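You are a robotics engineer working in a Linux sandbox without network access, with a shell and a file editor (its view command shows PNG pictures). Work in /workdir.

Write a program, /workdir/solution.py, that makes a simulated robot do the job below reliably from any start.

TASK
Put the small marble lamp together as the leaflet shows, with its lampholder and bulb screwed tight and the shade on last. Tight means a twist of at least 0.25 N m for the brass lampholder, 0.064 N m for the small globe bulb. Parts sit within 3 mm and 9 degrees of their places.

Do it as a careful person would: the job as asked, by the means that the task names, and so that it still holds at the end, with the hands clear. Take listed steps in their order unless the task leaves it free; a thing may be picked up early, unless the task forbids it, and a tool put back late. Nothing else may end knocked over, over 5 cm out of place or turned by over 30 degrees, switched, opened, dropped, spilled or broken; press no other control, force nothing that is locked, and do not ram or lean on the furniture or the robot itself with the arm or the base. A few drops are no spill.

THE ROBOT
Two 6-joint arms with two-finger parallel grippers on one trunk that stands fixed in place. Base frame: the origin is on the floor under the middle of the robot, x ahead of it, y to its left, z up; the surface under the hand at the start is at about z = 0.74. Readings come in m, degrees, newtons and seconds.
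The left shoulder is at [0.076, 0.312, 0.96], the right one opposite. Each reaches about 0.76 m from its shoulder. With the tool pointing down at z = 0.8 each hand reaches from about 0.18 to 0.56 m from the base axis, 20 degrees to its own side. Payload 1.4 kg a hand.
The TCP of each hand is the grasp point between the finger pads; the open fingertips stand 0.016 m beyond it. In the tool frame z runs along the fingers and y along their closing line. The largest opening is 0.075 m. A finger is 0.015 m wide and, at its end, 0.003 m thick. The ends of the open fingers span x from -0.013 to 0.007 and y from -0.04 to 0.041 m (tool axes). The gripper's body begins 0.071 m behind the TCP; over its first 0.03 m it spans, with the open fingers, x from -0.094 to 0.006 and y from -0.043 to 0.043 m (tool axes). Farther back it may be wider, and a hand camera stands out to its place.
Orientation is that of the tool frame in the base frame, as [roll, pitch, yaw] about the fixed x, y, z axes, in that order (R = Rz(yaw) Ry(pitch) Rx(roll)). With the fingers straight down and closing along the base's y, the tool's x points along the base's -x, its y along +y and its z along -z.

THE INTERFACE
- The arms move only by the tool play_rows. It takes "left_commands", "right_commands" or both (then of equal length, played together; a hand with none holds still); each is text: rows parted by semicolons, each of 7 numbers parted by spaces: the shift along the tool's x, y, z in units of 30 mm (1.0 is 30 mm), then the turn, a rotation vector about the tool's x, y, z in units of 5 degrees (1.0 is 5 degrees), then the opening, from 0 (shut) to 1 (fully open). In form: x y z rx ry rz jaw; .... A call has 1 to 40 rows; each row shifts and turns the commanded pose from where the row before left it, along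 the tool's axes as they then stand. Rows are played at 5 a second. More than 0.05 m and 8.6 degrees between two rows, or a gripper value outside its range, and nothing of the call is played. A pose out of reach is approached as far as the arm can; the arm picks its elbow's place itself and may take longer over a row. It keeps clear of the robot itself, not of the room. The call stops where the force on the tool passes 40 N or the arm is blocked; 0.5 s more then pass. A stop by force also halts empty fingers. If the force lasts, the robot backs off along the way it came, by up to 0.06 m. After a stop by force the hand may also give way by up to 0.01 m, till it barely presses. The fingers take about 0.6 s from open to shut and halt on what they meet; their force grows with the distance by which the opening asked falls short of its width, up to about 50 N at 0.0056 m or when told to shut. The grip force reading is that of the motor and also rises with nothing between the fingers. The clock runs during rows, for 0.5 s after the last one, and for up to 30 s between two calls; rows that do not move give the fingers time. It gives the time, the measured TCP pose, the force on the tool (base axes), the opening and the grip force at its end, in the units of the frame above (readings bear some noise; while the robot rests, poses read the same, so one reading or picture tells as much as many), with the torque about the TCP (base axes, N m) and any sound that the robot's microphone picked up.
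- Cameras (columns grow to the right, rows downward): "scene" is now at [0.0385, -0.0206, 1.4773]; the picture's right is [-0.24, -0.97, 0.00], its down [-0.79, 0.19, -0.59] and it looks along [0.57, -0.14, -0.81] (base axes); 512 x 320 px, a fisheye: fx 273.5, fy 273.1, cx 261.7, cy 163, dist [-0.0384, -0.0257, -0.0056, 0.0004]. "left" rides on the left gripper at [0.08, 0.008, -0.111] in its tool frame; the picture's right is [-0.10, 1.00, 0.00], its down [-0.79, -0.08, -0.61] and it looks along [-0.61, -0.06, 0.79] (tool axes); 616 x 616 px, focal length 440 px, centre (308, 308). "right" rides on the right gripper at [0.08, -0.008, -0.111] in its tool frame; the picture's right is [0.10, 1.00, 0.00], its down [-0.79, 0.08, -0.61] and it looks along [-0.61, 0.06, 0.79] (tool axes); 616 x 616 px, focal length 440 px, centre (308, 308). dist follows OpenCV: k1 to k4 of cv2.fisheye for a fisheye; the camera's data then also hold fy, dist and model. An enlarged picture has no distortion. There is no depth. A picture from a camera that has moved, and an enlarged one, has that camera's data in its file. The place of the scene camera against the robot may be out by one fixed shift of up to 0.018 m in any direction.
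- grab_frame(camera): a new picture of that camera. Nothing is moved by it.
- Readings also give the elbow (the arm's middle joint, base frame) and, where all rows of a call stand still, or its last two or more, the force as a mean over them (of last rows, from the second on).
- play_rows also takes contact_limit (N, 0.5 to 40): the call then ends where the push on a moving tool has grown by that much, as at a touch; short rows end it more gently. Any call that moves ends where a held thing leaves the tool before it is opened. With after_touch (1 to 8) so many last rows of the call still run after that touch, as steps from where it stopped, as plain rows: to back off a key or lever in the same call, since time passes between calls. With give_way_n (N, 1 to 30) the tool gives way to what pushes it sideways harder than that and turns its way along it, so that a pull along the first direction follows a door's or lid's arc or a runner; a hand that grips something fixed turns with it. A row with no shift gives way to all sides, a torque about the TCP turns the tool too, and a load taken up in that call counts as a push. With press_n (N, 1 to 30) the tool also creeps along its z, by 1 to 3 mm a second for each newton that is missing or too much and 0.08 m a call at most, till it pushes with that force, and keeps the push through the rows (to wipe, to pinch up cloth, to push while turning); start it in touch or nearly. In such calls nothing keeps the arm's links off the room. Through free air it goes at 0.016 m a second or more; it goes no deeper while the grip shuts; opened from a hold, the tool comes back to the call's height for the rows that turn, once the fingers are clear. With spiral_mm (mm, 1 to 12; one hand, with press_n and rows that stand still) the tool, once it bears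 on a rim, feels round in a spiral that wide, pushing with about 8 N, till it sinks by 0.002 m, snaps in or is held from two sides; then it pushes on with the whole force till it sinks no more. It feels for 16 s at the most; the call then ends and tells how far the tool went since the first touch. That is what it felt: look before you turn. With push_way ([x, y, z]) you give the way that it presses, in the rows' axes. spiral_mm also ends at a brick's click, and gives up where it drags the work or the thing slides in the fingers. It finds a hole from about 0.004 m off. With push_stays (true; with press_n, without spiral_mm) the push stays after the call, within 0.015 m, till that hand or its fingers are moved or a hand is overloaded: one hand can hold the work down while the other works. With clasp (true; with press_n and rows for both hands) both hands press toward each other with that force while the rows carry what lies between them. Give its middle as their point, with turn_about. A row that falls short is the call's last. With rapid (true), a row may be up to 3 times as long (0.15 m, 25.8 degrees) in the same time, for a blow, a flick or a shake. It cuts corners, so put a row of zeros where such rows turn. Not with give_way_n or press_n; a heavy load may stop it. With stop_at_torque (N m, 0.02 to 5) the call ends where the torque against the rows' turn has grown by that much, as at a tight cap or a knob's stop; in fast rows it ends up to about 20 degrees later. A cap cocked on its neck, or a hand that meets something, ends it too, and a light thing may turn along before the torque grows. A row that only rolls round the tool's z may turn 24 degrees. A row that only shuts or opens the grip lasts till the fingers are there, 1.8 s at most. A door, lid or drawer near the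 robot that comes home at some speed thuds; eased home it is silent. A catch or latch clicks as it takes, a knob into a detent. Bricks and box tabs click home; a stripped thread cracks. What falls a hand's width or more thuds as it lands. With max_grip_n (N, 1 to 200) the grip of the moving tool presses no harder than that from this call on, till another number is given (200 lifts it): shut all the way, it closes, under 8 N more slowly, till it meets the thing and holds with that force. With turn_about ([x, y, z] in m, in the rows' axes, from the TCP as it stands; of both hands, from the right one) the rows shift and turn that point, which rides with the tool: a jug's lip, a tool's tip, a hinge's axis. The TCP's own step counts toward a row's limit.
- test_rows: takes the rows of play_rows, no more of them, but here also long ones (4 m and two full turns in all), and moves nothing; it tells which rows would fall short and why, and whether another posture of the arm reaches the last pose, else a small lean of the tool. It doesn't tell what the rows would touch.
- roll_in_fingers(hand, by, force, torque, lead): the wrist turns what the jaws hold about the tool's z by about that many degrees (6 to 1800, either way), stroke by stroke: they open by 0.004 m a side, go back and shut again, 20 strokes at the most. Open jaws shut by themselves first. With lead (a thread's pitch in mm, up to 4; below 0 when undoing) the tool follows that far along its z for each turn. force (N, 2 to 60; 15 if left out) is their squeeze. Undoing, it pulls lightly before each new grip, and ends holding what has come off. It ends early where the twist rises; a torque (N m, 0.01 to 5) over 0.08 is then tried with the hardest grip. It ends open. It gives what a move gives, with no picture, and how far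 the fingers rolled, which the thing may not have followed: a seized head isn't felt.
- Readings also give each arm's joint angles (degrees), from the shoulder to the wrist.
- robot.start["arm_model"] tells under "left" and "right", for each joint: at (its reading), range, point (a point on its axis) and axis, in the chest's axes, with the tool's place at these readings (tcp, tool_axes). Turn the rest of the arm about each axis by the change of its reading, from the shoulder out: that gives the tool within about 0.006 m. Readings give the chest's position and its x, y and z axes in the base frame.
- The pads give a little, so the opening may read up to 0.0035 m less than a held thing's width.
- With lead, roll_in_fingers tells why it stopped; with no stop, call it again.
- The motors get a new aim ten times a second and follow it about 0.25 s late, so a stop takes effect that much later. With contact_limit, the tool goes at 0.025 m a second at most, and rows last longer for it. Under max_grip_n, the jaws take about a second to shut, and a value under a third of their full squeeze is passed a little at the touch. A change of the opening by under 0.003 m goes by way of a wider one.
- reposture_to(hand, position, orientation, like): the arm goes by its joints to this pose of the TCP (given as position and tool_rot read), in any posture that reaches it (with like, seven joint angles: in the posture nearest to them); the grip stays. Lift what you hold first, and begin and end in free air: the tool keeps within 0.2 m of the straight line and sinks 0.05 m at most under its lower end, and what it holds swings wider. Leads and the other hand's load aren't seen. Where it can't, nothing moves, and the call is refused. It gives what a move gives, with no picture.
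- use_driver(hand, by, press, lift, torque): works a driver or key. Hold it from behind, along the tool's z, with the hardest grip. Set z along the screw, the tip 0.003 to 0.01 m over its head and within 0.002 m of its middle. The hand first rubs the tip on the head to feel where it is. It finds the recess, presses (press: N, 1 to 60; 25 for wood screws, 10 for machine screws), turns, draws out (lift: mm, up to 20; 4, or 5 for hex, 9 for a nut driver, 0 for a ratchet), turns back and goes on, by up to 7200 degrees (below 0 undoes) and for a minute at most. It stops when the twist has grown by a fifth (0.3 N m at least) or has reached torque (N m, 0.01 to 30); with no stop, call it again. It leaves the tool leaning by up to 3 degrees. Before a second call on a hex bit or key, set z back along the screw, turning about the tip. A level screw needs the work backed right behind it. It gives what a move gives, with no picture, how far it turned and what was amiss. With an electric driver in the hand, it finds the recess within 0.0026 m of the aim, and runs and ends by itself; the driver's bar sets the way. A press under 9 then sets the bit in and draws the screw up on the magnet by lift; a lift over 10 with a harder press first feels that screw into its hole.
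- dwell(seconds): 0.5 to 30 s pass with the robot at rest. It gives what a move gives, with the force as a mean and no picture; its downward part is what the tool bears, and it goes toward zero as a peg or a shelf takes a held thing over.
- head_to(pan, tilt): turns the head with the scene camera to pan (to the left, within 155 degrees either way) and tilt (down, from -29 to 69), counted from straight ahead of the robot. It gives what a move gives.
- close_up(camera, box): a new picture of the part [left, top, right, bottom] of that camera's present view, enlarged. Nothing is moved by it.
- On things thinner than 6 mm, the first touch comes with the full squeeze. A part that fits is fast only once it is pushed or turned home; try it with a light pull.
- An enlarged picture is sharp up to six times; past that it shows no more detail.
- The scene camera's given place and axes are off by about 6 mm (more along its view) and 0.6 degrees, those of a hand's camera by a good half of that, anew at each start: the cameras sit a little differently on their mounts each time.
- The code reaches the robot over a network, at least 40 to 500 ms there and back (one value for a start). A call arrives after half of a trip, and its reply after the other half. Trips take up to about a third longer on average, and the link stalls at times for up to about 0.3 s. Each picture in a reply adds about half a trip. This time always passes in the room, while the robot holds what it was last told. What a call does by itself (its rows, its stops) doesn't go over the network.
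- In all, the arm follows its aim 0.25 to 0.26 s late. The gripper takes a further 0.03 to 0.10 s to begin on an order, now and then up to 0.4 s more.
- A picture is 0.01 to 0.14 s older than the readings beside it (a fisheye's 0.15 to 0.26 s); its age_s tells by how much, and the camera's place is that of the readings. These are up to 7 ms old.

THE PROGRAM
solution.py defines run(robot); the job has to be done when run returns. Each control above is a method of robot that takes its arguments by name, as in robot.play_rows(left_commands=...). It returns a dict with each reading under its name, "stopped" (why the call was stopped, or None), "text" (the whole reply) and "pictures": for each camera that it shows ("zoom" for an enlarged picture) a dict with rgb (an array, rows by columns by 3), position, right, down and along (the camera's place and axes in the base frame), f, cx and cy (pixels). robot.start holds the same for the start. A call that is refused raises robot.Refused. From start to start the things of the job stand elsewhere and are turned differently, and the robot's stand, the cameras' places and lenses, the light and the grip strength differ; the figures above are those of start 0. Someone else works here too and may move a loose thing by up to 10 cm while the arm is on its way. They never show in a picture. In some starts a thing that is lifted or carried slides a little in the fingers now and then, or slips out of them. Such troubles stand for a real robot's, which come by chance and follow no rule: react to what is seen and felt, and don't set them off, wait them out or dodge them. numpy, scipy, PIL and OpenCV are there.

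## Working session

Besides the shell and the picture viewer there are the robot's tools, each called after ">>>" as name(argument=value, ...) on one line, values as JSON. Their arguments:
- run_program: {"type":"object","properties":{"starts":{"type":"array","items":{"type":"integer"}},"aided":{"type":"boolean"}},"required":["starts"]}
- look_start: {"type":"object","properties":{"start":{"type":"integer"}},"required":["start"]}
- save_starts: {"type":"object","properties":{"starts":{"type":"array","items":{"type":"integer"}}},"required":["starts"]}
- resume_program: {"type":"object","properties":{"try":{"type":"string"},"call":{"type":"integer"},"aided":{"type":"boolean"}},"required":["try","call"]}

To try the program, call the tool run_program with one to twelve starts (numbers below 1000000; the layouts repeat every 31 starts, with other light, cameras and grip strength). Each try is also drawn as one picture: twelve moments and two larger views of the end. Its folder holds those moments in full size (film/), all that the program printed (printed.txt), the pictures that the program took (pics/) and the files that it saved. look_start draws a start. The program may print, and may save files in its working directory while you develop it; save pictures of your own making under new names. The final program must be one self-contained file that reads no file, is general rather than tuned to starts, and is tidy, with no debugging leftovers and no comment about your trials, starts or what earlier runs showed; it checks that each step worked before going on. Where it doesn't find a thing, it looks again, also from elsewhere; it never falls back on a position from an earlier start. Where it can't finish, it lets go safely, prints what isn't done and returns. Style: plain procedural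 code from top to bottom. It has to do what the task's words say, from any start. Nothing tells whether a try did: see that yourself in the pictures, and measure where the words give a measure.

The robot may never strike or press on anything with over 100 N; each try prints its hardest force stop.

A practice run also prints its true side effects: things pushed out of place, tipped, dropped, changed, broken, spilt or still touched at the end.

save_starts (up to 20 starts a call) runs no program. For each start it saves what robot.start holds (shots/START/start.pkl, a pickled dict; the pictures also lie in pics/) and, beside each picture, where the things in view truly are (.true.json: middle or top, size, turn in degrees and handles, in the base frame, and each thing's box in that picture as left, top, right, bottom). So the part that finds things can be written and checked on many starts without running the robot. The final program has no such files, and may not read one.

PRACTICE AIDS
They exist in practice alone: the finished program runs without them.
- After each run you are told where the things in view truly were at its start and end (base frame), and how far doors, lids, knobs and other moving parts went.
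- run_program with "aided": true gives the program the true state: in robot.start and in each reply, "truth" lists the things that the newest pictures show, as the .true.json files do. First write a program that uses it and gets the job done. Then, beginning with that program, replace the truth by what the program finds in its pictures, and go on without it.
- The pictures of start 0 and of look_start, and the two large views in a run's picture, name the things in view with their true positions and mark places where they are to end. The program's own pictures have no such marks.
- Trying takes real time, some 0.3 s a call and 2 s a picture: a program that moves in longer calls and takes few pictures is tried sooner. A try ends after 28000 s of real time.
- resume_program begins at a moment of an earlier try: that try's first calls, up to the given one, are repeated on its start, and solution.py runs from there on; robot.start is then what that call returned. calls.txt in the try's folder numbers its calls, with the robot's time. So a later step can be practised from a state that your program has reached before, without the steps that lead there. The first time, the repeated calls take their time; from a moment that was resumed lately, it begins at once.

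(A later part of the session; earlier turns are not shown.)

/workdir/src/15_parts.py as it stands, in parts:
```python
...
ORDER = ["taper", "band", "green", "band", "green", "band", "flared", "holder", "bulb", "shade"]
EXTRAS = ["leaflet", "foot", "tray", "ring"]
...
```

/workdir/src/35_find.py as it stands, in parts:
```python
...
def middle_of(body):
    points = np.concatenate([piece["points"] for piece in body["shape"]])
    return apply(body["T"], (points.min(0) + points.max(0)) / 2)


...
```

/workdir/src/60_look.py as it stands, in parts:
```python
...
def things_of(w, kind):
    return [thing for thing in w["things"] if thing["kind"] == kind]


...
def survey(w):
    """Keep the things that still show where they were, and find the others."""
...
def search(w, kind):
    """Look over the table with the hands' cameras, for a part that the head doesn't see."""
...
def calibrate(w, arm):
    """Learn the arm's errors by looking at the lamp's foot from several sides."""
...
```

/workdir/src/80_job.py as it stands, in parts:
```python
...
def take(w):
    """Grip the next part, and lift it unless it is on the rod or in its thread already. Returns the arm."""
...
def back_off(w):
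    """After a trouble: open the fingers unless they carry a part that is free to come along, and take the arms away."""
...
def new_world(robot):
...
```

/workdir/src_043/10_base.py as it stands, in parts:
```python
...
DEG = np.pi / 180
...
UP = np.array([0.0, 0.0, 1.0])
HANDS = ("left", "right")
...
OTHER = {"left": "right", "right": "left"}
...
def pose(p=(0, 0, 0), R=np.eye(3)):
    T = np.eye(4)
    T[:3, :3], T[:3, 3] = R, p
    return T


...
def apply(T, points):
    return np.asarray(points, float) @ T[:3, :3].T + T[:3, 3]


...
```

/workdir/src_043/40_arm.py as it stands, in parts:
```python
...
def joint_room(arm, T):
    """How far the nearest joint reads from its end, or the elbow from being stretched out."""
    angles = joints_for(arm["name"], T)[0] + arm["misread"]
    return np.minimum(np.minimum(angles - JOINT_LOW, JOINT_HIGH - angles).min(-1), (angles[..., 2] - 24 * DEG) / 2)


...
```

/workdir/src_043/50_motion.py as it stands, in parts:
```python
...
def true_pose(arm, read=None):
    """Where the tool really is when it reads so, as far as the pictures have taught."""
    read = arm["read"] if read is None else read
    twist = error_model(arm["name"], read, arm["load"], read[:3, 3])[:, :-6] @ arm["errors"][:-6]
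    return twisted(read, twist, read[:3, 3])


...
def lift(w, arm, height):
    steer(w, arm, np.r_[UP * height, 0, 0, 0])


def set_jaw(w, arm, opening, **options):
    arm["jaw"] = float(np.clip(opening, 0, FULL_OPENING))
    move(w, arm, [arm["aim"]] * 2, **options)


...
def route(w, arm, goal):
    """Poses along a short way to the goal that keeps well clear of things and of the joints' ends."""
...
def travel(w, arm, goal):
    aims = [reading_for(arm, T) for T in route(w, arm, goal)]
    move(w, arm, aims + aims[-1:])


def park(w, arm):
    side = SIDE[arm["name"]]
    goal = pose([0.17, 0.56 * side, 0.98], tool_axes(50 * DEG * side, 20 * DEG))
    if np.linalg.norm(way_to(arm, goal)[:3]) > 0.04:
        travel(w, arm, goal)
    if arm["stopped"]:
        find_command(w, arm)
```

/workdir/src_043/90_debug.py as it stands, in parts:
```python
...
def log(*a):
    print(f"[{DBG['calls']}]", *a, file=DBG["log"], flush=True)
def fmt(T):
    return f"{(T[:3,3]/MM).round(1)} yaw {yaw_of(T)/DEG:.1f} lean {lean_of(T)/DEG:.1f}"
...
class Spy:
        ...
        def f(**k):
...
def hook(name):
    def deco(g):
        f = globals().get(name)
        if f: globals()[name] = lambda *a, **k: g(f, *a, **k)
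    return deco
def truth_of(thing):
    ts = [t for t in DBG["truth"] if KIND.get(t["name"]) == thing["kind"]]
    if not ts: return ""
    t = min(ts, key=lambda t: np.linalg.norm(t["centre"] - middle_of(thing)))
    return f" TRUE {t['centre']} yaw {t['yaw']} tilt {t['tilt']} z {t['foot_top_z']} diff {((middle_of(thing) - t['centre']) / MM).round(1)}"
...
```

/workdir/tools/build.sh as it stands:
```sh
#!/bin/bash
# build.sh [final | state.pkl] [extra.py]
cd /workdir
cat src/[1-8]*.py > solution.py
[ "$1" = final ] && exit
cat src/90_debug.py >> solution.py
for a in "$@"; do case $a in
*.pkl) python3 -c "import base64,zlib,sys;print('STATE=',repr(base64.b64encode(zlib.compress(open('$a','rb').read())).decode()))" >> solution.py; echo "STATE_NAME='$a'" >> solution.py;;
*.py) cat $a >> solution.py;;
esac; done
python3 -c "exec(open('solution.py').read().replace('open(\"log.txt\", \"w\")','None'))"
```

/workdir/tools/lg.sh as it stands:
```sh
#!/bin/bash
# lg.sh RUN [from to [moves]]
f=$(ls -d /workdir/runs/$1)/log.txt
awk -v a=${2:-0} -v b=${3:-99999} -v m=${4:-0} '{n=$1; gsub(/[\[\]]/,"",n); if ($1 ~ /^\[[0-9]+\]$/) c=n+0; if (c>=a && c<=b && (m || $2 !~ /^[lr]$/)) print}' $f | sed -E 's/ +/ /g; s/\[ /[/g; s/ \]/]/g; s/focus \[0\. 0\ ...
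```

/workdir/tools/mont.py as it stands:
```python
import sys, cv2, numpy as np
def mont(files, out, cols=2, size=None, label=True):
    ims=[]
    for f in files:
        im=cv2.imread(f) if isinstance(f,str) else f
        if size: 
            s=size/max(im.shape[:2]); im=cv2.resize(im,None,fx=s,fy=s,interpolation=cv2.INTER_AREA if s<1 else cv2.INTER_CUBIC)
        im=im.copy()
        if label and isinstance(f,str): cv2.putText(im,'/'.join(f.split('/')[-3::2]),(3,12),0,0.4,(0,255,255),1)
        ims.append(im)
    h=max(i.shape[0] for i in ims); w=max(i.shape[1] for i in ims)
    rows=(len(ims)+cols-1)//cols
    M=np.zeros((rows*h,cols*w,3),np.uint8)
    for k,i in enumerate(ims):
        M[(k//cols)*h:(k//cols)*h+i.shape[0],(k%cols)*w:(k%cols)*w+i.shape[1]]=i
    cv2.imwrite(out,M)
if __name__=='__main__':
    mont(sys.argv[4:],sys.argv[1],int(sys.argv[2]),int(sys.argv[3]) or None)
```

```bash
cd /workdir; tools/lg.sh 046_start156 | cut -c1-230 | grep -vE "^\[[0-9]+\] +(leaflet|foot|shade|holder|ring|flared|bulb|tray|spokes)" | head -40; python3 tools/mont.py v/a.png 3 500 $(ls runs/046_start156/o*look.jpg | head -6)
```

```text
[324] survey [8.6 -4.2 -5.2 -0.2 0.2 -0.]
[324] band [358.1 206.5 759.] yaw -81.0 lean 90.0 0.58 TRUE yaw 98.0 tilt 90 z [0.74 0.778] diff [-0.5 1. -0.]
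[324] ==== step 5 band
[326] look left band True [band 0.54/57] tool [1.1 0.1 0.7 -0.1 -0.2 0.1] focus [-0.4 0.7 -0. -0.5] TRUE yaw 98.0 tilt 90 z [0.74 0.778] diff [-0.9 1.7 -0.]
[331] look left band False [band 0.46/76] tool [-0. 0. 0. 0. 0. 0.] focus [0. 0. -0. 0.] TRUE yaw 98.0 tilt 90 z [0.74 0.778] diff [-0.9 1.7 -0.]
[333] look left band False [band 0.46/76] tool [0. -0. 0. 0. 0. 0.] focus [0. 0. -0. 0.] TRUE yaw 98.0 tilt 90 z [0.74 0.778] diff [-0.9 1.7 -0.]
[333] TROUBLE the band isnt where it should be [assemble fit_part take check_look]
[344] survey [8.6 -4.2 -5.2 -0.2 0.2 -0.]
[344] band [358.5 202.3 759.] yaw 98.5 lean 90.0 0.58 TRUE yaw 98.0 tilt 90 z [0.74 0.778] diff [-0.9 1.7 -0.]
[344] ==== step 5 band
[346] look left band True [band 0.90/84] tool [0.4 0.6 1.4 -0.1 -0.1 0.] focus [-0.2 -0.4 -0. -0.] TRUE yaw 98.0 tilt 90 z [0.74 0.778] diff [-1.1 1.4 -0.]
[348] look left band True [band 0.92/83] tool [0. 0.1 0.3 -0.1 0. 0.] focus [-0. 0.1 -0. -0.1] TRUE yaw 98.0 tilt 90 z [0.74 0.778] diff [-1.2 1.5 -0.]
[354] look left band True [band 0.93/115] tool [0.1 -0.2 0.4 0.1 0. -0.] focus [-0. 0.4 -0. 0.2] TRUE yaw 98.0 tilt 90 z [0.74 0.778] diff [-1.2 1.9 -0.]
[364] look left foot True [band 0.80/123 0.89/61] tool [-1.4 -0.7 -1.4 0.1 -0.1 -0.] 
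[364] held [402.7 22.5 947.4] yaw -90.0 lean 4.4 in hand [2.8 -0. -0.7 0.7 4.1 -0.6] to lamp [-1.5 1.4 207.4] TRUE yaw 90.0 tilt 175 z [0.946 0.954] diff [-0.3 1.3 -0.1]
[371] look left foot True [foot 0.91/158 0.83/474 band 0.75/122 0.78/59] tool [0.5 0.9 -0.4 0.2 -0.1 0.2] 
[371] held [404.3 21.6 937.8] yaw -89.7 lean 0.5 in hand [0.6 -0.3 0.4 -0. -0.1 0.1] to lamp [0.1 0.6 197.8] TRUE yaw 90.0 tilt 179 z [0.937 0.943] diff [-0.7 1.6 0.3]
[389] look left band True [band 0.00/0 0.96/89] tool [0. 0. 0. 0. -0. 0.] focus [0.1 -0.2 1. 0.1] TRUE yaw 90.0 tilt 180 z [0.862 0.867] diff [-0.7 0.9 1.5]
[389] Traceback most recent call last:
 File "solution.py" line 1942 in _
 try: fSpyrobot
 ~^^^^^^^^^^^^
 File "solution.py" line 1816 in run
 attemptw assemble
 ~~~~~~~^^^^^^^^^^^^^
 File "solution.py" line 1807 in attempt
 workw
 ~~~~^^^
 File "solution.py" line 1861 in <lambda>
 if f: globals[name] = lambda *a **k: gf *a **k
 ~^^^^^^^^^^^^
 File "solution.py" line 1920 in _
 else: fw
 ~^^^
 File "solution.py" line 1802 in assemble
 fit_partw
 ~~~~~~~~^^^
 File "solution.py" line 1861 in <lambda>
 if f: globals[name] = lambda *a **k: gf *a **k
 ~^^^^^^^^^^^^
```

View /workdir/v/a.png

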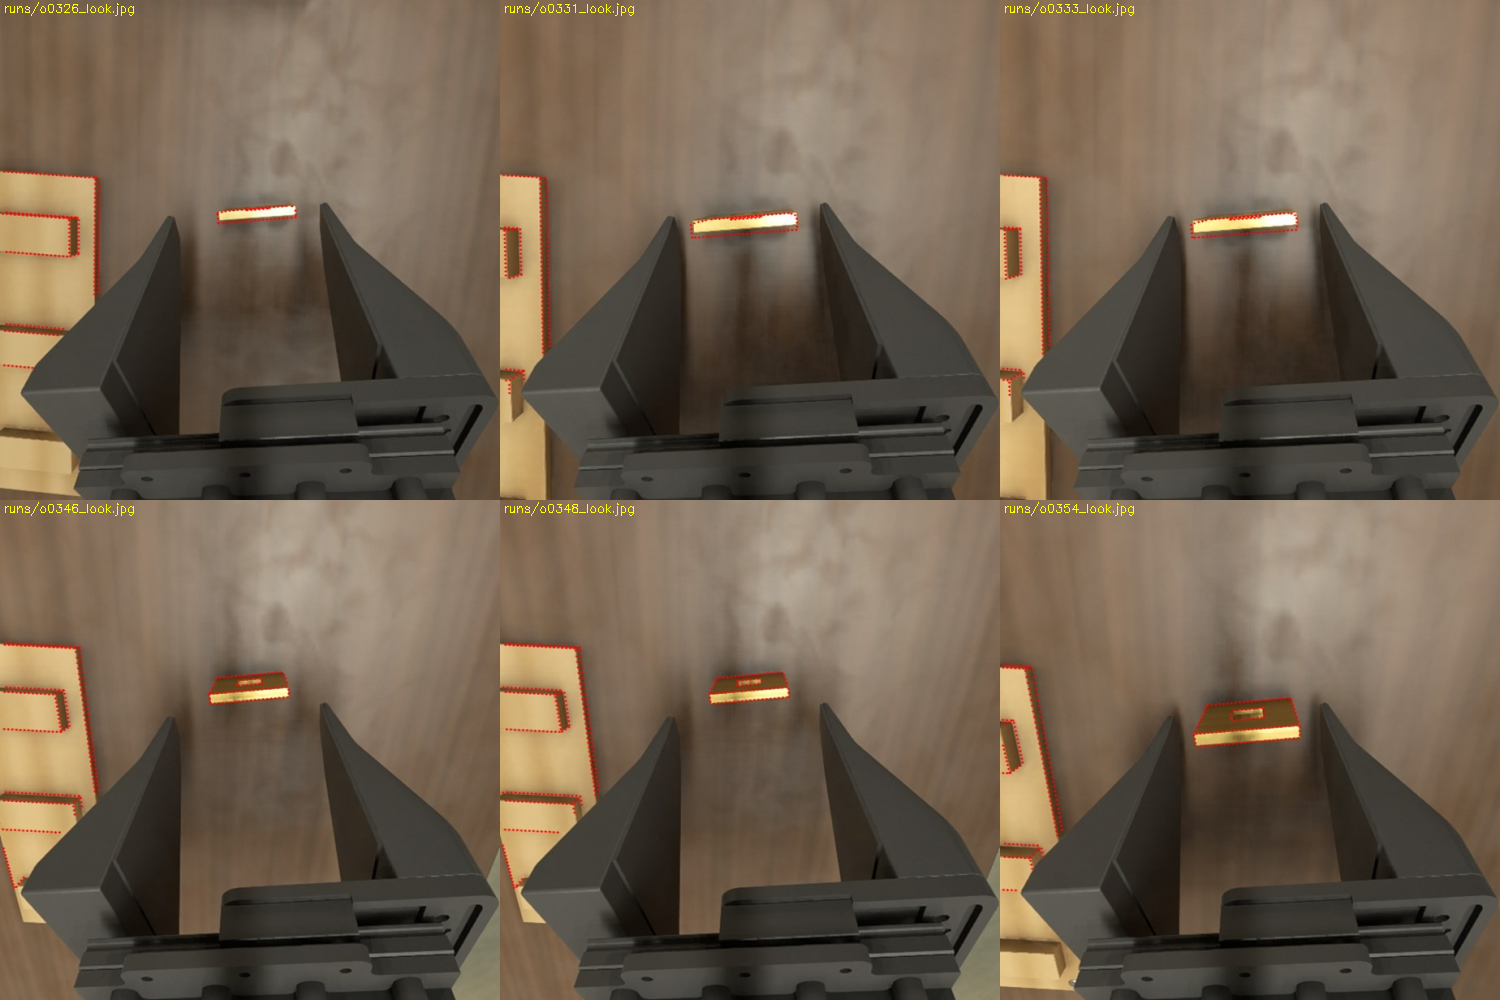

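```bash
cd /workdir; python3 - <<'E'
import glob,re,collections
n=0
for d in sorted(glob.glob('runs/0[34][0-9]_start*')):
    try: L=open(d+'/log.txt').read().split('\n')
    except: continue
    if any('DROP' in l for l in L) or not any('==== step 0' in l for l in L): continue
    n+=1;kind=None
    for i,l in enumerate(L):
        m=re.search(r'==== step (\d \w+)',l)
        if m: kind=m[1]
        if 'TROUBLE' in l and ('left the tool' in l or 'between the fingers' in l) and 'grip_anew' not in l:
            p=[re.search(r'true (\[.*?\])',x) for x in L[max(i-3,0):i]]; p=[x[1] for x in p if x]
            mv=[x.split('MOVED')[1] for x in L[i:i+25] if 'MOVED' in x]
            print(d[5:],kind,re.findall(r"'(\w+)'",l.split('[')[-1])[2:4],p[-1:],mv[:1])
print(n)
E
```

```text
031_start0 0 taper ['line_up', 'travel'] ['[ 554.4  103.1 1001.7]'] [' tall marble taper [0.62, 0.01, 0.762] -125.0 98']
031_start11 7 holder ['line_up', 'travel'] ['[ 300.5 -210.9  926.9]'] [' brass lampholder [0.17, -0.417, 0.019] -48.0 180']
031_start14 7 holder ['take', 'close_on'] ['[ 215.5 -168.1  782.4]'] [' brass lampholder [0.197, -0.195, 0.759] 138.0 0']
033_start0 1 band ['line_up', 'travel'] ['[539.  181.8 805.3]'] []
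033_start3 3 band ['line_up', 'travel'] ['[483.2 115.7 925.6]'] [' brass band [0.419, 0.145, 0.742] 38.0 0']
038_start46 0 taper ['take', 'check_hold'] ['[377.6 466.4 848.2]'] []
038_start46 7 holder ['put_down', 'travel'] ['[ 268.6 -243.2  817.6]'] [' brass lampholder [0.348, -0.214, 0.759] -122.0 180']
039_start45 1 band ['line_up', 'travel'] ['[458.4 104.4 913.6]'] [' brass band [0.501, 0.141, 0.742] -90.0 0']
040_start70 1 band ['take', 'check_hold'] ['[531.2 237.5 806.4]'] []
040_start70 2 green ['take', 'lift'] ['[446.1 117.6 796.7]'] []
040_start74 6 flared ['take', 'lift'] ['[599.  -46.5 847.3]'] [' flared marble block [0.588, -0.05, 0.765] -90.0 0']
040_start76 7 holder ['put_down', 'travel'] ['[ 213.3 -123.   873.4]'] [' brass lampholder [0.195, -0.151, 0.763] 136.0 58']
040_start77 5 band ['line_up', 'travel'] ['[435.3 171.8 866.5]'] [' brass band [0.43, 0.208, 0.748] -98.0 0']
041_start103 3 band ['line_up', 'travel'] ['[486.6 226.7 879.4]'] [' brass band [0.478, 0.195, 0.755] -105.0 16']
041_start106 0 taper ['take', 'check_hold'] ['[616.3   1.8 858.5]'] []
041_start77 4 green ['line_up', 'travel'] ['[458.5  63.3 943.8]'] [' green marble block [0.508, 0.11, 0.747] -132.0 0']
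041_start93 7 holder ['take', 'close_on'] ['[ 585.6 -198.1  777.2]'] []
041_start97 1 band ['take', 'lift'] ['[429.  269.8 808. ]'] []
042_start104 5 band ['take', 'lift'] ['[483.1 123.5 810.4]'] []
042_start124 1 band ['line_up', 'travel'] ['[531.6 240.2 808.5]'] []
043_start125 5 band ['line_up', 'travel'] ['[483.4 290.5 811. ]'] [' brass band [0.486, 0.295, 0.757] -86.0 0']
043_start130 4 green ['take', 'lift'] ['[341.1 295.8 797.5]'] []
043_start131 3 band ['take', 'lift'] ['[531.3 297.  809.3]'] []
043_start131 4 green ['take', 'check_hold'] ['[396.3 216.6 797.2]'] []
043_start155 1 band ['take', 'lift'] ['[529.1 173.4 809.5]'] [' brass band [0.535, 0.176, 0.757] -89.0 0']
044_start156 3 band ['line_up', 'travel'] ['[460.9 162.  968.6]'] [' brass band [0.359, 0.203, 0.759] 98.0 90']
044_start156 4 green ['take', 'check_hold'] ['[603.9 279.1 796.8]'] [' green marble block [0.607, 0.271, 0.747] -40.0 0']
044_start168 2 green ['line_up', 'travel'] ['[357.8 104.8 888.6]'] [' green marble block [0.317, 0.096, 0.747] 6.0 0']
044_start168 5 band ['line_up', 'travel'] ['[588.4 280.8 874.7]'] [' brass band [0.579, 0.316, 0.751] -90.0 26']
92
```

```bash
cd /workdir; cat > src/x12.py <<'E'

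DROP = {"rng": None, "skip": []}
@hook("slide_on")
def _(f, w, arm, yaw):
    log("LINED UP", arm["hold"]["tilt"], truth_of(arm["held"])); lift(w, arm, 0.015); raise KeyError
@hook("best_grasp")
def _(f, w, part, T):
    c, arm, g = f(w, part, T)
    return (np.inf if any(np.linalg.norm(middle_of(part) - p) < 0.01 for p in DROP["skip"]) else c), arm, g
def drop(w):
    DROP["skip"] = []
    arm = next((w[h] for h in HANDS if w[h]["held"]), None) or take(w); rng = DROP["rng"]; part = arm["held"]
    DROP["skip"] = [middle_of(p) for p in things_of(w, part["kind"]) if p is not part]
    for _ in range(200):
        a, r, mode = rng.uniform(-np.pi, np.pi), rng.uniform(0.05, 0.1), rng.uniform()
        if mode < 0.45: p = apply(things_of(w, "tray")[0]["T"], [rng.uniform(-0.05, 0.05), rng.uniform(-0.12, 0.12), rng.uniform(0.09, 0.2)])
        elif mode < 0.8: p = w["lamp"]["T"][:3, 3] + [r * np.cos(a), r * np.sin(a), rng.uniform(0.17, 0.24)]
        else: p = middle_of(w["things"][rng.integers(len(w["things"]))]) + [0.4 * r * np.cos(a), 0.4 * r * np.sin(a), 0.15]
        T = pose(p + true_pose(arm)[:3, 3] - middle_of(part), true_pose(arm)[:3, :3])
        if joint_room(arm, T) > 10 * DEG and T[0, 3] > 0.27:
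            try: route(w, arm, T); break
            except RuntimeError: pass
    travel(w, arm, T); log("DROP", part["kind"], fmt(part["T"]), f"mode {mode:.2f}")
    set_jaw(w, arm, arm["opening"] + 0.008); set_jaw(w, arm, 0)
def run(robot):
    w = new_world(Spy(robot)); DROP["rng"] = rng = np.random.default_rng(int(robot.start["left_position"][0] * 1e4 + robot.start["pictures"]["scene"]["rgb"].sum()))
    try:
        back_off(w); survey(w)
        for hand in HANDS[::-1]:
            park(w, w[OTHER[hand]]); calibrate(w, w[hand])
        for step in rng.permutation(STEPS):
            w["done"], w["tried"], w["troubles"] = int(step), [], []
            if ORDER[step] in DROP.setdefault("lost", []): continue
            try: drop(w)
            except RuntimeError as e: log("NO DROP", e); attempt(w, back_off); survey(w); attempt(w, empty_hands); continue
            w["troubles"] = [w["done"]]
            try:
                while len(w["troubles"]) < 6 and w["done"] == step: attempt(w, assemble)
                print("LOST", ORDER[step]); log("LOST", ORDER[step]); DROP["lost"].append(ORDER[step]); attempt(w, back_off)
            except KeyError: log("OK", ORDER[step], len(w["troubles"]))
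            DROP["skip"] = []
            attempt(w, empty_hands); attempt(w, back_off); survey(w)
    except Exception:
        log(traceback.format_exc()); print(traceback.format_exc()[-500:])
    log("end")
def missing(w, kind):
    return (EXTRAS + ORDER).count(kind) - len(things_of(w, kind))
def attempt(w, work):
    try: work(w)
    except (RuntimeError, w["robot"].Refused) as trouble: w["troubles"].append(w["done"]); log("attempt:", trouble)
STEPS = [1, 1, 1, 1, 1, 2, 2, 2]
E
tools/build.sh src/x12.py
```

```text
(no output)
```

>>> run_program(starts=[186,187,188,189,190,191,192,193,194,195,196,197], aided=true)

```text
start 186: the program ran to its end; ended at 379 s after 241 calls; force stops 0; side effects: lamp slice is still touched; picture: runs/047_start186/film.png
truly, at the start (base frame, m): tall marble taper middle [0.612, 0.143, 0.77], turned 130.0 degrees; brass band middle [0.54, 0.315, 0.757], turned -90.0 degrees; brass band middle [0.54, 0.245, 0.757], turned -90.0 degrees; brass band middle [0.54, 0.175, 0.757], turned -90.0 degrees; green marble block middle [0.685, 0.233, 0.747], turned 110.0 degrees; green marble block middle [0.332, 0.318, 0.747], turned -158.0 degrees; flared marble block middle [0.301, -0.144, 0.765], turned -124.0 degrees; small linen lampshade middle [0.532, -0.312, 0.785], turned -80.0 degrees; brass lampholder middle [0.552, -0.157, 0.759], turned 78.0 degrees; small globe bulb middle [0.351, -0.49, 0.772], turned 176.0 degrees
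truly, at the end (base frame, m): tall marble taper middle [0.612, 0.143, 0.77], turned 130.0 degrees; brass band middle [0.396, 0.115, 0.742], turned -14.0 degrees; brass band middle [0.269, 0.001, 0.742], turned -135.0 degrees; brass band middle [0.54, 0.167, 0.757], turned -90.0 degrees; green marble block middle [0.685, 0.233, 0.747], turned 110.0 degrees; green marble block middle [0.267, 0.198, 0.772], turned 166.0 degrees; small linen lampshade middle [0.532, -0.312, 0.785], turned -80.0 degrees; brass lampholder middle [0.552, -0.157, 0.759], turned 78.0 degrees; small globe bulb middle [0.351, -0.49, 0.772], turned 176.0 degrees; marble lamp foot middle [0.455, -0.03, 0.835], turned -90.0 degrees
                                  ~^^^^^^^^^^^^^^^^^^^^^^^^
  File "solution.py", line 1301, in look
    swing_camera(view, standing, screens, np.clip(swing, 5.5 * DEG, 12 * DEG))
    ~~~~~~~~~~~~^^^^^^^^^^^^^^^^^^^^^^^^^^^^^^^^^^^^^^^^^^^^^^^^^^^^^^^^^^^^^^
  File "solution.py", line 407, in swing_camera
    points, ways = (np.concatenate(part) for part in zip(*[outline(view, b, bodies + screens, 8) for b in bodies]))
    ^^^^^^^^^^^^
ValueError: not enough values to unpack (expected 2, got 0)

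start 187: the program ran to its end; ended at 1386 s after 669 calls; force stops 0; side effects: lamp band was dropped, not set down; lamp band was dropped, not set down; lamp band was dropped, not set down; picture: runs/047_start187/film.png
truly, at the start (base frame, m): tall marble taper middle [0.423, 0.469, 0.77], turned 144.0 degrees; brass band middle [0.49, 0.365, 0.757], turned -90.0 degrees; brass band middle [0.49, 0.295, 0.757], turned -90.0 degrees; brass band middle [0.49, 0.225, 0.757], turned -90.0 degrees; green marble block middle [0.252, 0.089, 0.747], turned 93.0 degrees; green marble block middle [0.609, 0.276, 0.747], turned -12.0 degrees; flared marble block middle [0.261, -0.001, 0.765], turned 99.0 degrees; small linen lampshade middle [0.612, -0.254, 0.785], turned 98.0 degrees; brass lampholder middle [0.242, -0.243, 0.759], turned -146.0 degrees; small globe bulb middle [0.315, -0.094, 0.772], turned 22.0 degrees; marble lamp foot middle [0.405, 0.02, 0.835], turned -90.0 degrees
truly, at the end (base frame, m): tall marble taper middle [0.423, 0.469, 0.77], turned 144.0 degrees; brass band middle [0.436, 0.349, 0.746], turned -87.0 degrees; brass band middle [0.555, -0.033, 0.742], turned -150.0 degrees; brass band middle [0.437, -0.153, 0.742], turned -135.0 degrees; green marble block middle [0.452, 0.305, 0.755], turned 86.0 degrees; green marble block middle [0.609, 0.276, 0.747], turned -12.0 degrees; flared marble block middle [0.261, -0.001, 0.765], turned 99.0 degrees; small linen lampshade middle [0.612, -0.254, 0.785], turned 98.0 degrees; brass lampholder middle [0.242, -0.243, 0.759], turned -146.0 degrees; small globe bulb middle [0.315, -0.094, 0.772], turned 22.0 degrees
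LOST band
LOST green

start 188: the program ran to its end; ended at 769 s after 530 calls; force stops 0; side effects: none; picture: runs/047_start188/film.png
truly, at the start (base frame, m): tall marble taper middle [0.481, 0.138, 0.77], turned 177.0 degrees; brass band middle [0.44, 0.415, 0.757], turned -90.0 degrees; brass band middle [0.44, 0.345, 0.757], turned -90.0 degrees; brass band middle [0.44, 0.275, 0.757], turned -90.0 degrees; green marble block middle [0.347, 0.279, 0.747], turned -68.0 degrees; flared marble block middle [0.281, -0.109, 0.765], turned -50.0 degrees; small linen lampshade middle [0.499, -0.317, 0.785], turned -65.0 degrees; brass lampholder middle [0.402, -0.098, 0.759], turned 101.0 degrees; small globe bulb middle [0.229, -0.225, 0.772], turned 150.0 degrees; marble lamp foot middle [0.355, 0.07, 0.835], turned -90.0 degrees; leaflet middle [0.661, 0.055, 0.873], turned -90.0 degrees
truly, at the end (base frame, m): tall marble taper middle [0.481, 0.138, 0.77], turned 177.0 degrees; brass band middle [0.312, 0.279, 0.742], turned -165.0 degrees; brass band middle [0.352, -0.2, 0.742], turned -105.0 degrees; brass band middle [0.311, 0.198, 0.742], turned -76.0 degrees; green marble block middle [0.188, -0.035, 0.747], turned -178.0 degrees; green marble block middle [0.23, 0.039, 0.747], turned 65.0 degrees; flared marble block middle [0.281, -0.109, 0.765], turned -50.0 degrees; small linen lampshade middle [0.499, -0.317, 0.785], turned -65.0 degrees; brass lampholder middle [0.402, -0.098, 0.759], turned 101.0 degrees; small globe bulb middle [0.229, -0.225, 0.772], turned 150.0 degrees
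LOST green

start 189: the program ran to its end; ended at 1298 s after 786 calls; force stops 0; side effects: lamp band was dropped, not set down; lamp band was dropped, not set down; lamp band was dropped, not set down; picture: runs/047_start189/film.png
truly, at the start (base frame, m): tall marble taper middle [0.47, 0.381, 0.77], turned 87.0 degrees; brass band middle [0.49, 0.265, 0.757], turned -90.0 degrees; brass band middle [0.49, 0.195, 0.757], turned -90.0 degrees; brass band middle [0.49, 0.125, 0.757], turned -90.0 degrees; green marble block middle [0.533, 0.001, 0.747], turned 178.0 degrees; green marble block middle [0.32, 0.282, 0.747], turned -22.0 degrees; flared marble block middle [0.276, -0.105, 0.765], turned 40.0 degrees; small linen lampshade middle [0.465, -0.344, 0.785], turned -112.0 degrees; brass lampholder middle [0.265, -0.368, 0.759], turned 21.0 degrees; small globe bulb middle [0.253, -0.45, 0.772], turned 62.0 degrees; marble lamp foot middle [0.405, -0.08, 0.835], turned -90.0 degrees; leaflet middle [0.699, -0.165, 0.873], turned -90.0 degrees
truly, at the end (base frame, m): tall marble taper middle [0.47, 0.381, 0.77], turned 87.0 degrees; brass band middle [0.273, 0.327, 0.742], turned 165.0 degrees; brass band middle [0.355, 0.238, 0.742], turned 105.0 degrees; brass band middle [0.309, 0.122, 0.742], turned -75.0 degrees; green marble block middle [0.533, 0.001, 0.747], turned 178.0 degrees; green marble block middle [0.272, 0.039, 0.747], turned 165.0 degrees; flared marble block middle [0.276, -0.105, 0.765], turned 40.0 degrees; small linen lampshade middle [0.465, -0.344, 0.785], turned -112.0 degrees; brass lampholder middle [0.265, -0.368, 0.759], turned 21.0 degrees; small globe bulb middle [0.253, -0.45, 0.772],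 turned 62.0 degrees; model shelf middle [0.355, 0.905, 0.757], turned 0.0 degrees

start 190: the program ran to its end; ended at 515 s after 308 calls; force stops 0; side effects: lamp slice is still touched; picture: runs/047_start190/film.png
truly, at the start (base frame, m): tall marble taper middle [0.346, 0.059, 0.77], turned 69.0 degrees; brass band middle [0.44, 0.265, 0.757], turned -90.0 degrees; brass band middle [0.44, 0.195, 0.757], turned -90.0 degrees; brass band middle [0.44, 0.125, 0.757], turned -90.0 degrees; green marble block middle [0.328, 0.244, 0.747], turned -40.0 degrees; green marble block middle [0.303, 0.17, 0.747], turned -29.0 degrees; flared marble block middle [0.281, -0.31, 0.765], turned -69.0 degrees; small linen lampshade middle [0.434, -0.281, 0.785], turned -32.0 degrees; brass lampholder middle [0.263, -0.218, 0.759], turned 64.0 degrees; small globe bulb middle [0.53, -0.456, 0.772], turned -118.0 degrees; marble lamp foot middle [0.355, -0.08, 0.835], turned -90.0 degrees; leaflet middle [0.67, 0.019, 0.873], turned -87.0 degrees
truly, at the end (base frame, m): tall marble taper middle [0.346, 0.059, 0.77], turned 69.0 degrees; brass band middle [0.511, 0.004, 0.742], turned -90.0 degrees; brass band middle [0.546, 0.322, 0.742], turned -74.0 degrees; brass band middle [0.438, 0.125, 0.757], turned -92.0 degrees; green marble block middle [0.269, 0.278, 0.776], turned 75.0 degrees; green marble block middle [0.303, 0.17, 0.747], turned -29.0 degrees; flared marble block middle [0.281, -0.31, 0.765], turned -69.0 degrees; small linen lampshade middle [0.434, -0.281, 0.785], turned -32.0 degrees; brass lampholder middle [0.263, -0.218, 0.759], turned 64.0 degrees; small globe bulb middle [0.53, -0.456, 0.772], turned -118.0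 degrees; marble lamp foot middle [0.355, -0.08, 0.835], turned -90.0 degrees; model shelf middle [0.305, 0.905, 0.757], turned 0.0 degrees
                                  ~^^^^^^^^^^^^^^^^^^^^^^^^
  File "solution.py", line 1301, in look
    swing_camera(view, standing, screens, np.clip(swing, 5.5 * DEG, 12 * DEG))
    ~~~~~~~~~~~~^^^^^^^^^^^^^^^^^^^^^^^^^^^^^^^^^^^^^^^^^^^^^^^^^^^^^^^^^^^^^^
  File "solution.py", line 407, in swing_camera
    points, ways = (np.concatenate(part) for part in zip(*[outline(view, b, bodies + screens, 8) for b in bodies]))
    ^^^^^^^^^^^^
ValueError: not enough values to unpack (expected 2, got 0)

start 191: the program ran to its end; ended at 975 s after 555 calls; force stops 0; side effects: none; picture: runs/047_start191/film.png
truly, at the start (base frame, m): tall marble taper middle [0.347, 0.367, 0.77], turned 157.0 degrees; brass band middle [0.49, 0.265, 0.757], turned -90.0 degrees; brass band middle [0.49, 0.195, 0.757], turned -90.0 degrees; brass band middle [0.49, 0.125, 0.757], turned -90.0 degrees; green marble block middle [0.311, 0.239, 0.747], turned -43.0 degrees; green marble block middle [0.387, 0.208, 0.747], turned 82.0 degrees; flared marble block middle [0.331, 0.095, 0.765], turned -38.0 degrees; small linen lampshade middle [0.465, -0.253, 0.785], turned -90.0 degrees; brass lampholder middle [0.257, -0.051, 0.759], turned 175.0 degrees; marble lamp foot middle [0.405, -0.08, 0.835], turned -90.0 degrees
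truly, at the end (base frame, m): tall marble taper middle [0.347, 0.367, 0.77], turned 157.0 degrees; brass band middle [0.438, 0.281, 0.746], turned -76.0 degrees; brass band middle [0.48, 0.172, 0.754], turned -90.0 degrees; brass band middle [0.49, 0.123, 0.757], turned -93.0 degrees; green marble block middle [0.269, -0.318, 0.747], turned -165.0 degrees; green marble block middle [0.387, 0.208, 0.747], turned 82.0 degrees; flared marble block middle [0.331, 0.095, 0.765], turned -38.0 degrees; small linen lampshade middle [0.465, -0.253, 0.785], turned -90.0 degrees; brass lampholder middle [0.256, -0.051, 0.759], turned 177.0 degrees; small globe bulb middle [0.241, -0.422, 0.772], turned -43.0 degrees; model shelf middle [0.355, 0.905, 0.757], turned 0.0 degrees
LOST band

start 192: the program ran to its end; ended at 748 s after 512 calls; force stops 0; side effects: none; picture: runs/047_start192/film.png
truly, at the start (base frame, m): tall marble taper middle [0.312, 0.083, 0.77], turned -75.0 degrees; brass band middle [0.49, 0.215, 0.757], turned -90.0 degrees; brass band middle [0.49, 0.145, 0.757], turned -90.0 degrees; brass band middle [0.49, 0.075, 0.757], turned -90.0 degrees; green marble block middle [0.241, -0.13, 0.747], turned -14.0 degrees; green marble block middle [0.346, 0.297, 0.747], turned -91.0 degrees; flared marble block middle [0.285, -0.299, 0.765], turned -1.0 degrees; small linen lampshade middle [0.528, -0.433, 0.785], turned -56.0 degrees; brass lampholder middle [0.474, -0.249, 0.759], turned -109.0 degrees; small globe bulb middle [0.357, -0.376, 0.772], turned -104.0 degrees; marble lamp foot middle [0.405, -0.13, 0.835], turned -90.0 degrees; leaflet middle [0.701, -0.098, 0.873], turned -88.0 degrees
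truly, at the end (base frame, m): tall marble taper middle [0.312, 0.083, 0.77], turned -75.0 degrees; brass band middle [0.279, -0.133, 0.747], turned 105.0 degrees; brass band middle [0.282, -0.142, 0.742], turned -160.0 degrees; brass band middle [0.493, 0.028, 0.746], turned 90.0 degrees; green marble block middle [0.349, 0.199, 0.747], turned 120.0 degrees; green marble block middle [0.346, 0.297, 0.747], turned -91.0 degrees; flared marble block middle [0.285, -0.299, 0.765], turned -1.0 degrees; small linen lampshade middle [0.618, -0.444, 0.785], turned -55.0 degrees; brass lampholder middle [0.474, -0.249, 0.759], turned -109.0 degrees; small globe bulb middle [0.357, -0.376, 0.772], turned -104.0 degrees; model shelf middle [0.355, 0.855, 0.757], turned 0.0 degrees

start 193: the program ran to its end; ended at 711 s after 499 calls; force stops 0; side effects: none; picture: runs/047_start193/film.png
truly, at the start (base frame, m): tall marble taper middle [0.346, 0.366, 0.77], turned 23.0 degrees; brass band middle [0.54, 0.365, 0.757], turned -90.0 degrees; brass band middle [0.54, 0.295, 0.757], turned -90.0 degrees; brass band middle [0.54, 0.225, 0.757], turned -90.0 degrees; green marble block middle [0.399, 0.21, 0.747], turned 102.0 degrees; green marble block middle [0.45, 0.346, 0.747], turned 168.0 degrees; flared marble block middle [0.326, 0.17, 0.765], turned -46.0 degrees; small linen lampshade middle [0.476, -0.218, 0.785], turned 93.0 degrees; brass lampholder middle [0.331, -0.05, 0.759], turned -4.0 degrees; small globe bulb middle [0.314, -0.17, 0.772], turned -56.0 degrees; marble lamp foot middle [0.455, 0.02, 0.835], turned -90.0 degrees
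truly, at the end (base frame, m):

start 194: the program ran to its end; ended at 397 s after 291 calls; force stops 0; side effects: lamp slice is still touched; picture: runs/047_start194/film.png
truly, at the start (base frame, m): tall marble taper middle [0.329, 0.054, 0.77], turned -63.0 degrees; brass band middle [0.54, 0.315, 0.757], turned -90.0 degrees; brass band middle [0.54, 0.175, 0.757], turned -90.0 degrees; green marble block middle [0.45, 0.119, 0.747], turned -141.0 degrees; green marble block middle [0.317, 0.16, 0.747], turned 4.0 degrees; flared marble block middle [0.489, -0.159, 0.765], turned 68.0 degrees; small linen lampshade middle [0.474, -0.317, 0.785], turned 40.0 degrees; brass lampholder middle [0.314, -0.201, 0.759], turned 89.0 degrees; small globe bulb middle [0.286, -0.413, 0.772], turned 170.0 degrees; marble lamp foot middle [0.455, -0.03, 0.835], turned -90.0 degrees
truly, at the end (base frame, m): tall marble taper middle [0.329, 0.054, 0.77], turned -63.0 degrees; brass band middle [0.546, 0.285, 0.753], turned -90.0 degrees; brass band middle [0.54, 0.259, 0.757], turned -95.0 degrees; brass band middle [0.54, 0.175, 0.757], turned -90.0 degrees; green marble block middle [0.172, 0.558, 0.964], turned -132.0 degrees; green marble block middle [0.391, 0.134, 0.747], turned -108.0 degrees; flared marble block middle [0.489, -0.159, 0.765], turned 68.0 degrees; small linen lampshade middle [0.474, -0.317, 0.785], turned 40.0 degrees; brass lampholder middle [0.314, -0.201, 0.759], turned 89.0 degrees; small globe bulb middle [0.286, -0.413, 0.772], turned 170.0 degrees
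LOST band

start 195: the program ran to its end; ended at 1237 s after 746 calls; force stops 0; side effects: lamp band was dropped, not set down; lamp band was dropped, not set down; picture: runs/047_start195/film.png
truly, at the start (base frame, m): tall marble taper middle [0.345, 0.125, 0.77], turned -117.0 degrees; brass band middle [0.54, 0.315, 0.757], turned -90.0 degrees; brass band middle [0.54, 0.245, 0.757], turned -90.0 degrees; brass band middle [0.54, 0.175, 0.757], turned -90.0 degrees; green marble block middle [0.455, 0.266, 0.747], turned -163.0 degrees; green marble block middle [0.394, 0.402, 0.747], turned -165.0 degrees; flared marble block middle [0.342, 0.034, 0.765], turned 6.0 degrees; small linen lampshade middle [0.588, -0.354, 0.785], turned -151.0 degrees; brass lampholder middle [0.319, -0.074, 0.759], turned -84.0 degrees; small globe bulb middle [0.344, -0.29, 0.772], turned -163.0 degrees; marble lamp foot middle [0.455, -0.03, 0.835], turned -90.0 degrees
truly, at the end (base frame, m): tall marble taper middle [0.345, 0.125, 0.77], turned -117.0 degrees; brass band middle [0.35, 0.239, 0.742], turned 134.0 degrees; brass band middle [0.539, 0.252, 0.757], turned -89.0 degrees; brass band middle [0.395, -0.211, 0.742], turned 149.0 degrees; green marble block middle [0.276, 0.318, 0.747], turned 164.0 degrees; green marble block middle [0.269, -0.199, 0.758], turned 105.0 degrees; flared marble block middle [0.342, 0.034, 0.765], turned 6.0 degrees; small linen lampshade middle [0.588, -0.354, 0.785], turned -151.0 degrees; brass lampholder middle [0.319, -0.074, 0.759], turned -84.0 degrees; small globe bulb middle [0.344, -0.29, 0.772], turned -163.0 degrees

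start 196: the program ran to its end; ended at 498 s after 298 calls; force stops 0; side effects: none; picture: runs/047_start196/film.png
truly, at the start (base frame, m): tall marble taper middle [0.263, 0.313, 0.77], turned -132.0 degrees; brass band middle [0.49, 0.315, 0.757], turned -90.0 degrees; brass band middle [0.49, 0.245, 0.757], turned -90.0 degrees; brass band middle [0.49, 0.175, 0.757], turned -90.0 degrees; green marble block middle [0.387, 0.22, 0.747], turned -102.0 degrees; green marble block middle [0.284, 0.229, 0.747], turned 97.0 degrees; flared marble block middle [0.273, 0.018, 0.765], turned 124.0 degrees; small linen lampshade middle [0.567, -0.385, 0.785], turned -165.0 degrees; brass lampholder middle [0.329, -0.188, 0.759], turned 41.0 degrees; small globe bulb middle [0.262, -0.101, 0.772], turned 48.0 degrees; marble lamp foot middle [0.405, -0.03, 0.835], turned -90.0 degrees
truly, at the end (base frame, m): tall marble taper middle [0.263, 0.313, 0.77], turned -132.0 degrees; brass band middle [0.49, 0.315, 0.757], turned -90.0 degrees; brass band middle [0.49, 0.245, 0.757], turned -90.0 degrees; brass band middle [0.465, 0.367, 0.746], turned -90.0 degrees; green marble block middle [0.554, -0.092, 0.758], turned 69.0 degrees; green marble block middle [0.284, 0.229, 0.747], turned 97.0 degrees; flared marble block middle [0.273, 0.018, 0.765], turned 124.0 degrees; small linen lampshade middle [0.567, -0.385, 0.785], turned -165.0 degrees; brass lampholder middle [0.329, -0.188, 0.759], turned 41.0 degrees; small globe bulb middle [0.262, -0.101, 0.772], turned 48.0 degrees
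LOST band

start 197: the program ran to its end; ended at 974 s after 621 calls; force stops 0; side effects: none; picture: runs/047_start197/film.png
truly, at the start (base frame, m): tall marble taper middle [0.278, -0.011, 0.77], turned -151.0 degrees; brass band middle [0.49, 0.265, 0.757], turned -90.0 degrees; brass band middle [0.49, 0.195, 0.757], turned -90.0 degrees; brass band middle [0.49, 0.125, 0.757], turned -90.0 degrees; green marble block middle [0.517, 0.012, 0.747], turned -166.0 degrees; green marble block middle [0.247, 0.143, 0.747], turned 159.0 degrees; flared marble block middle [0.364, 0.058, 0.765], turned -8.0 degrees; small linen lampshade middle [0.531, -0.497, 0.785], turned 91.0 degrees; brass lampholder middle [0.255, -0.219, 0.759], turned -101.0 degrees; small globe bulb middle [0.496, -0.212, 0.772], turned -25.0 degrees; marble lamp foot middle [0.405, -0.08, 0.835], turned -90.0 degrees
truly, at the end (base frame, m): 
LOST band
```

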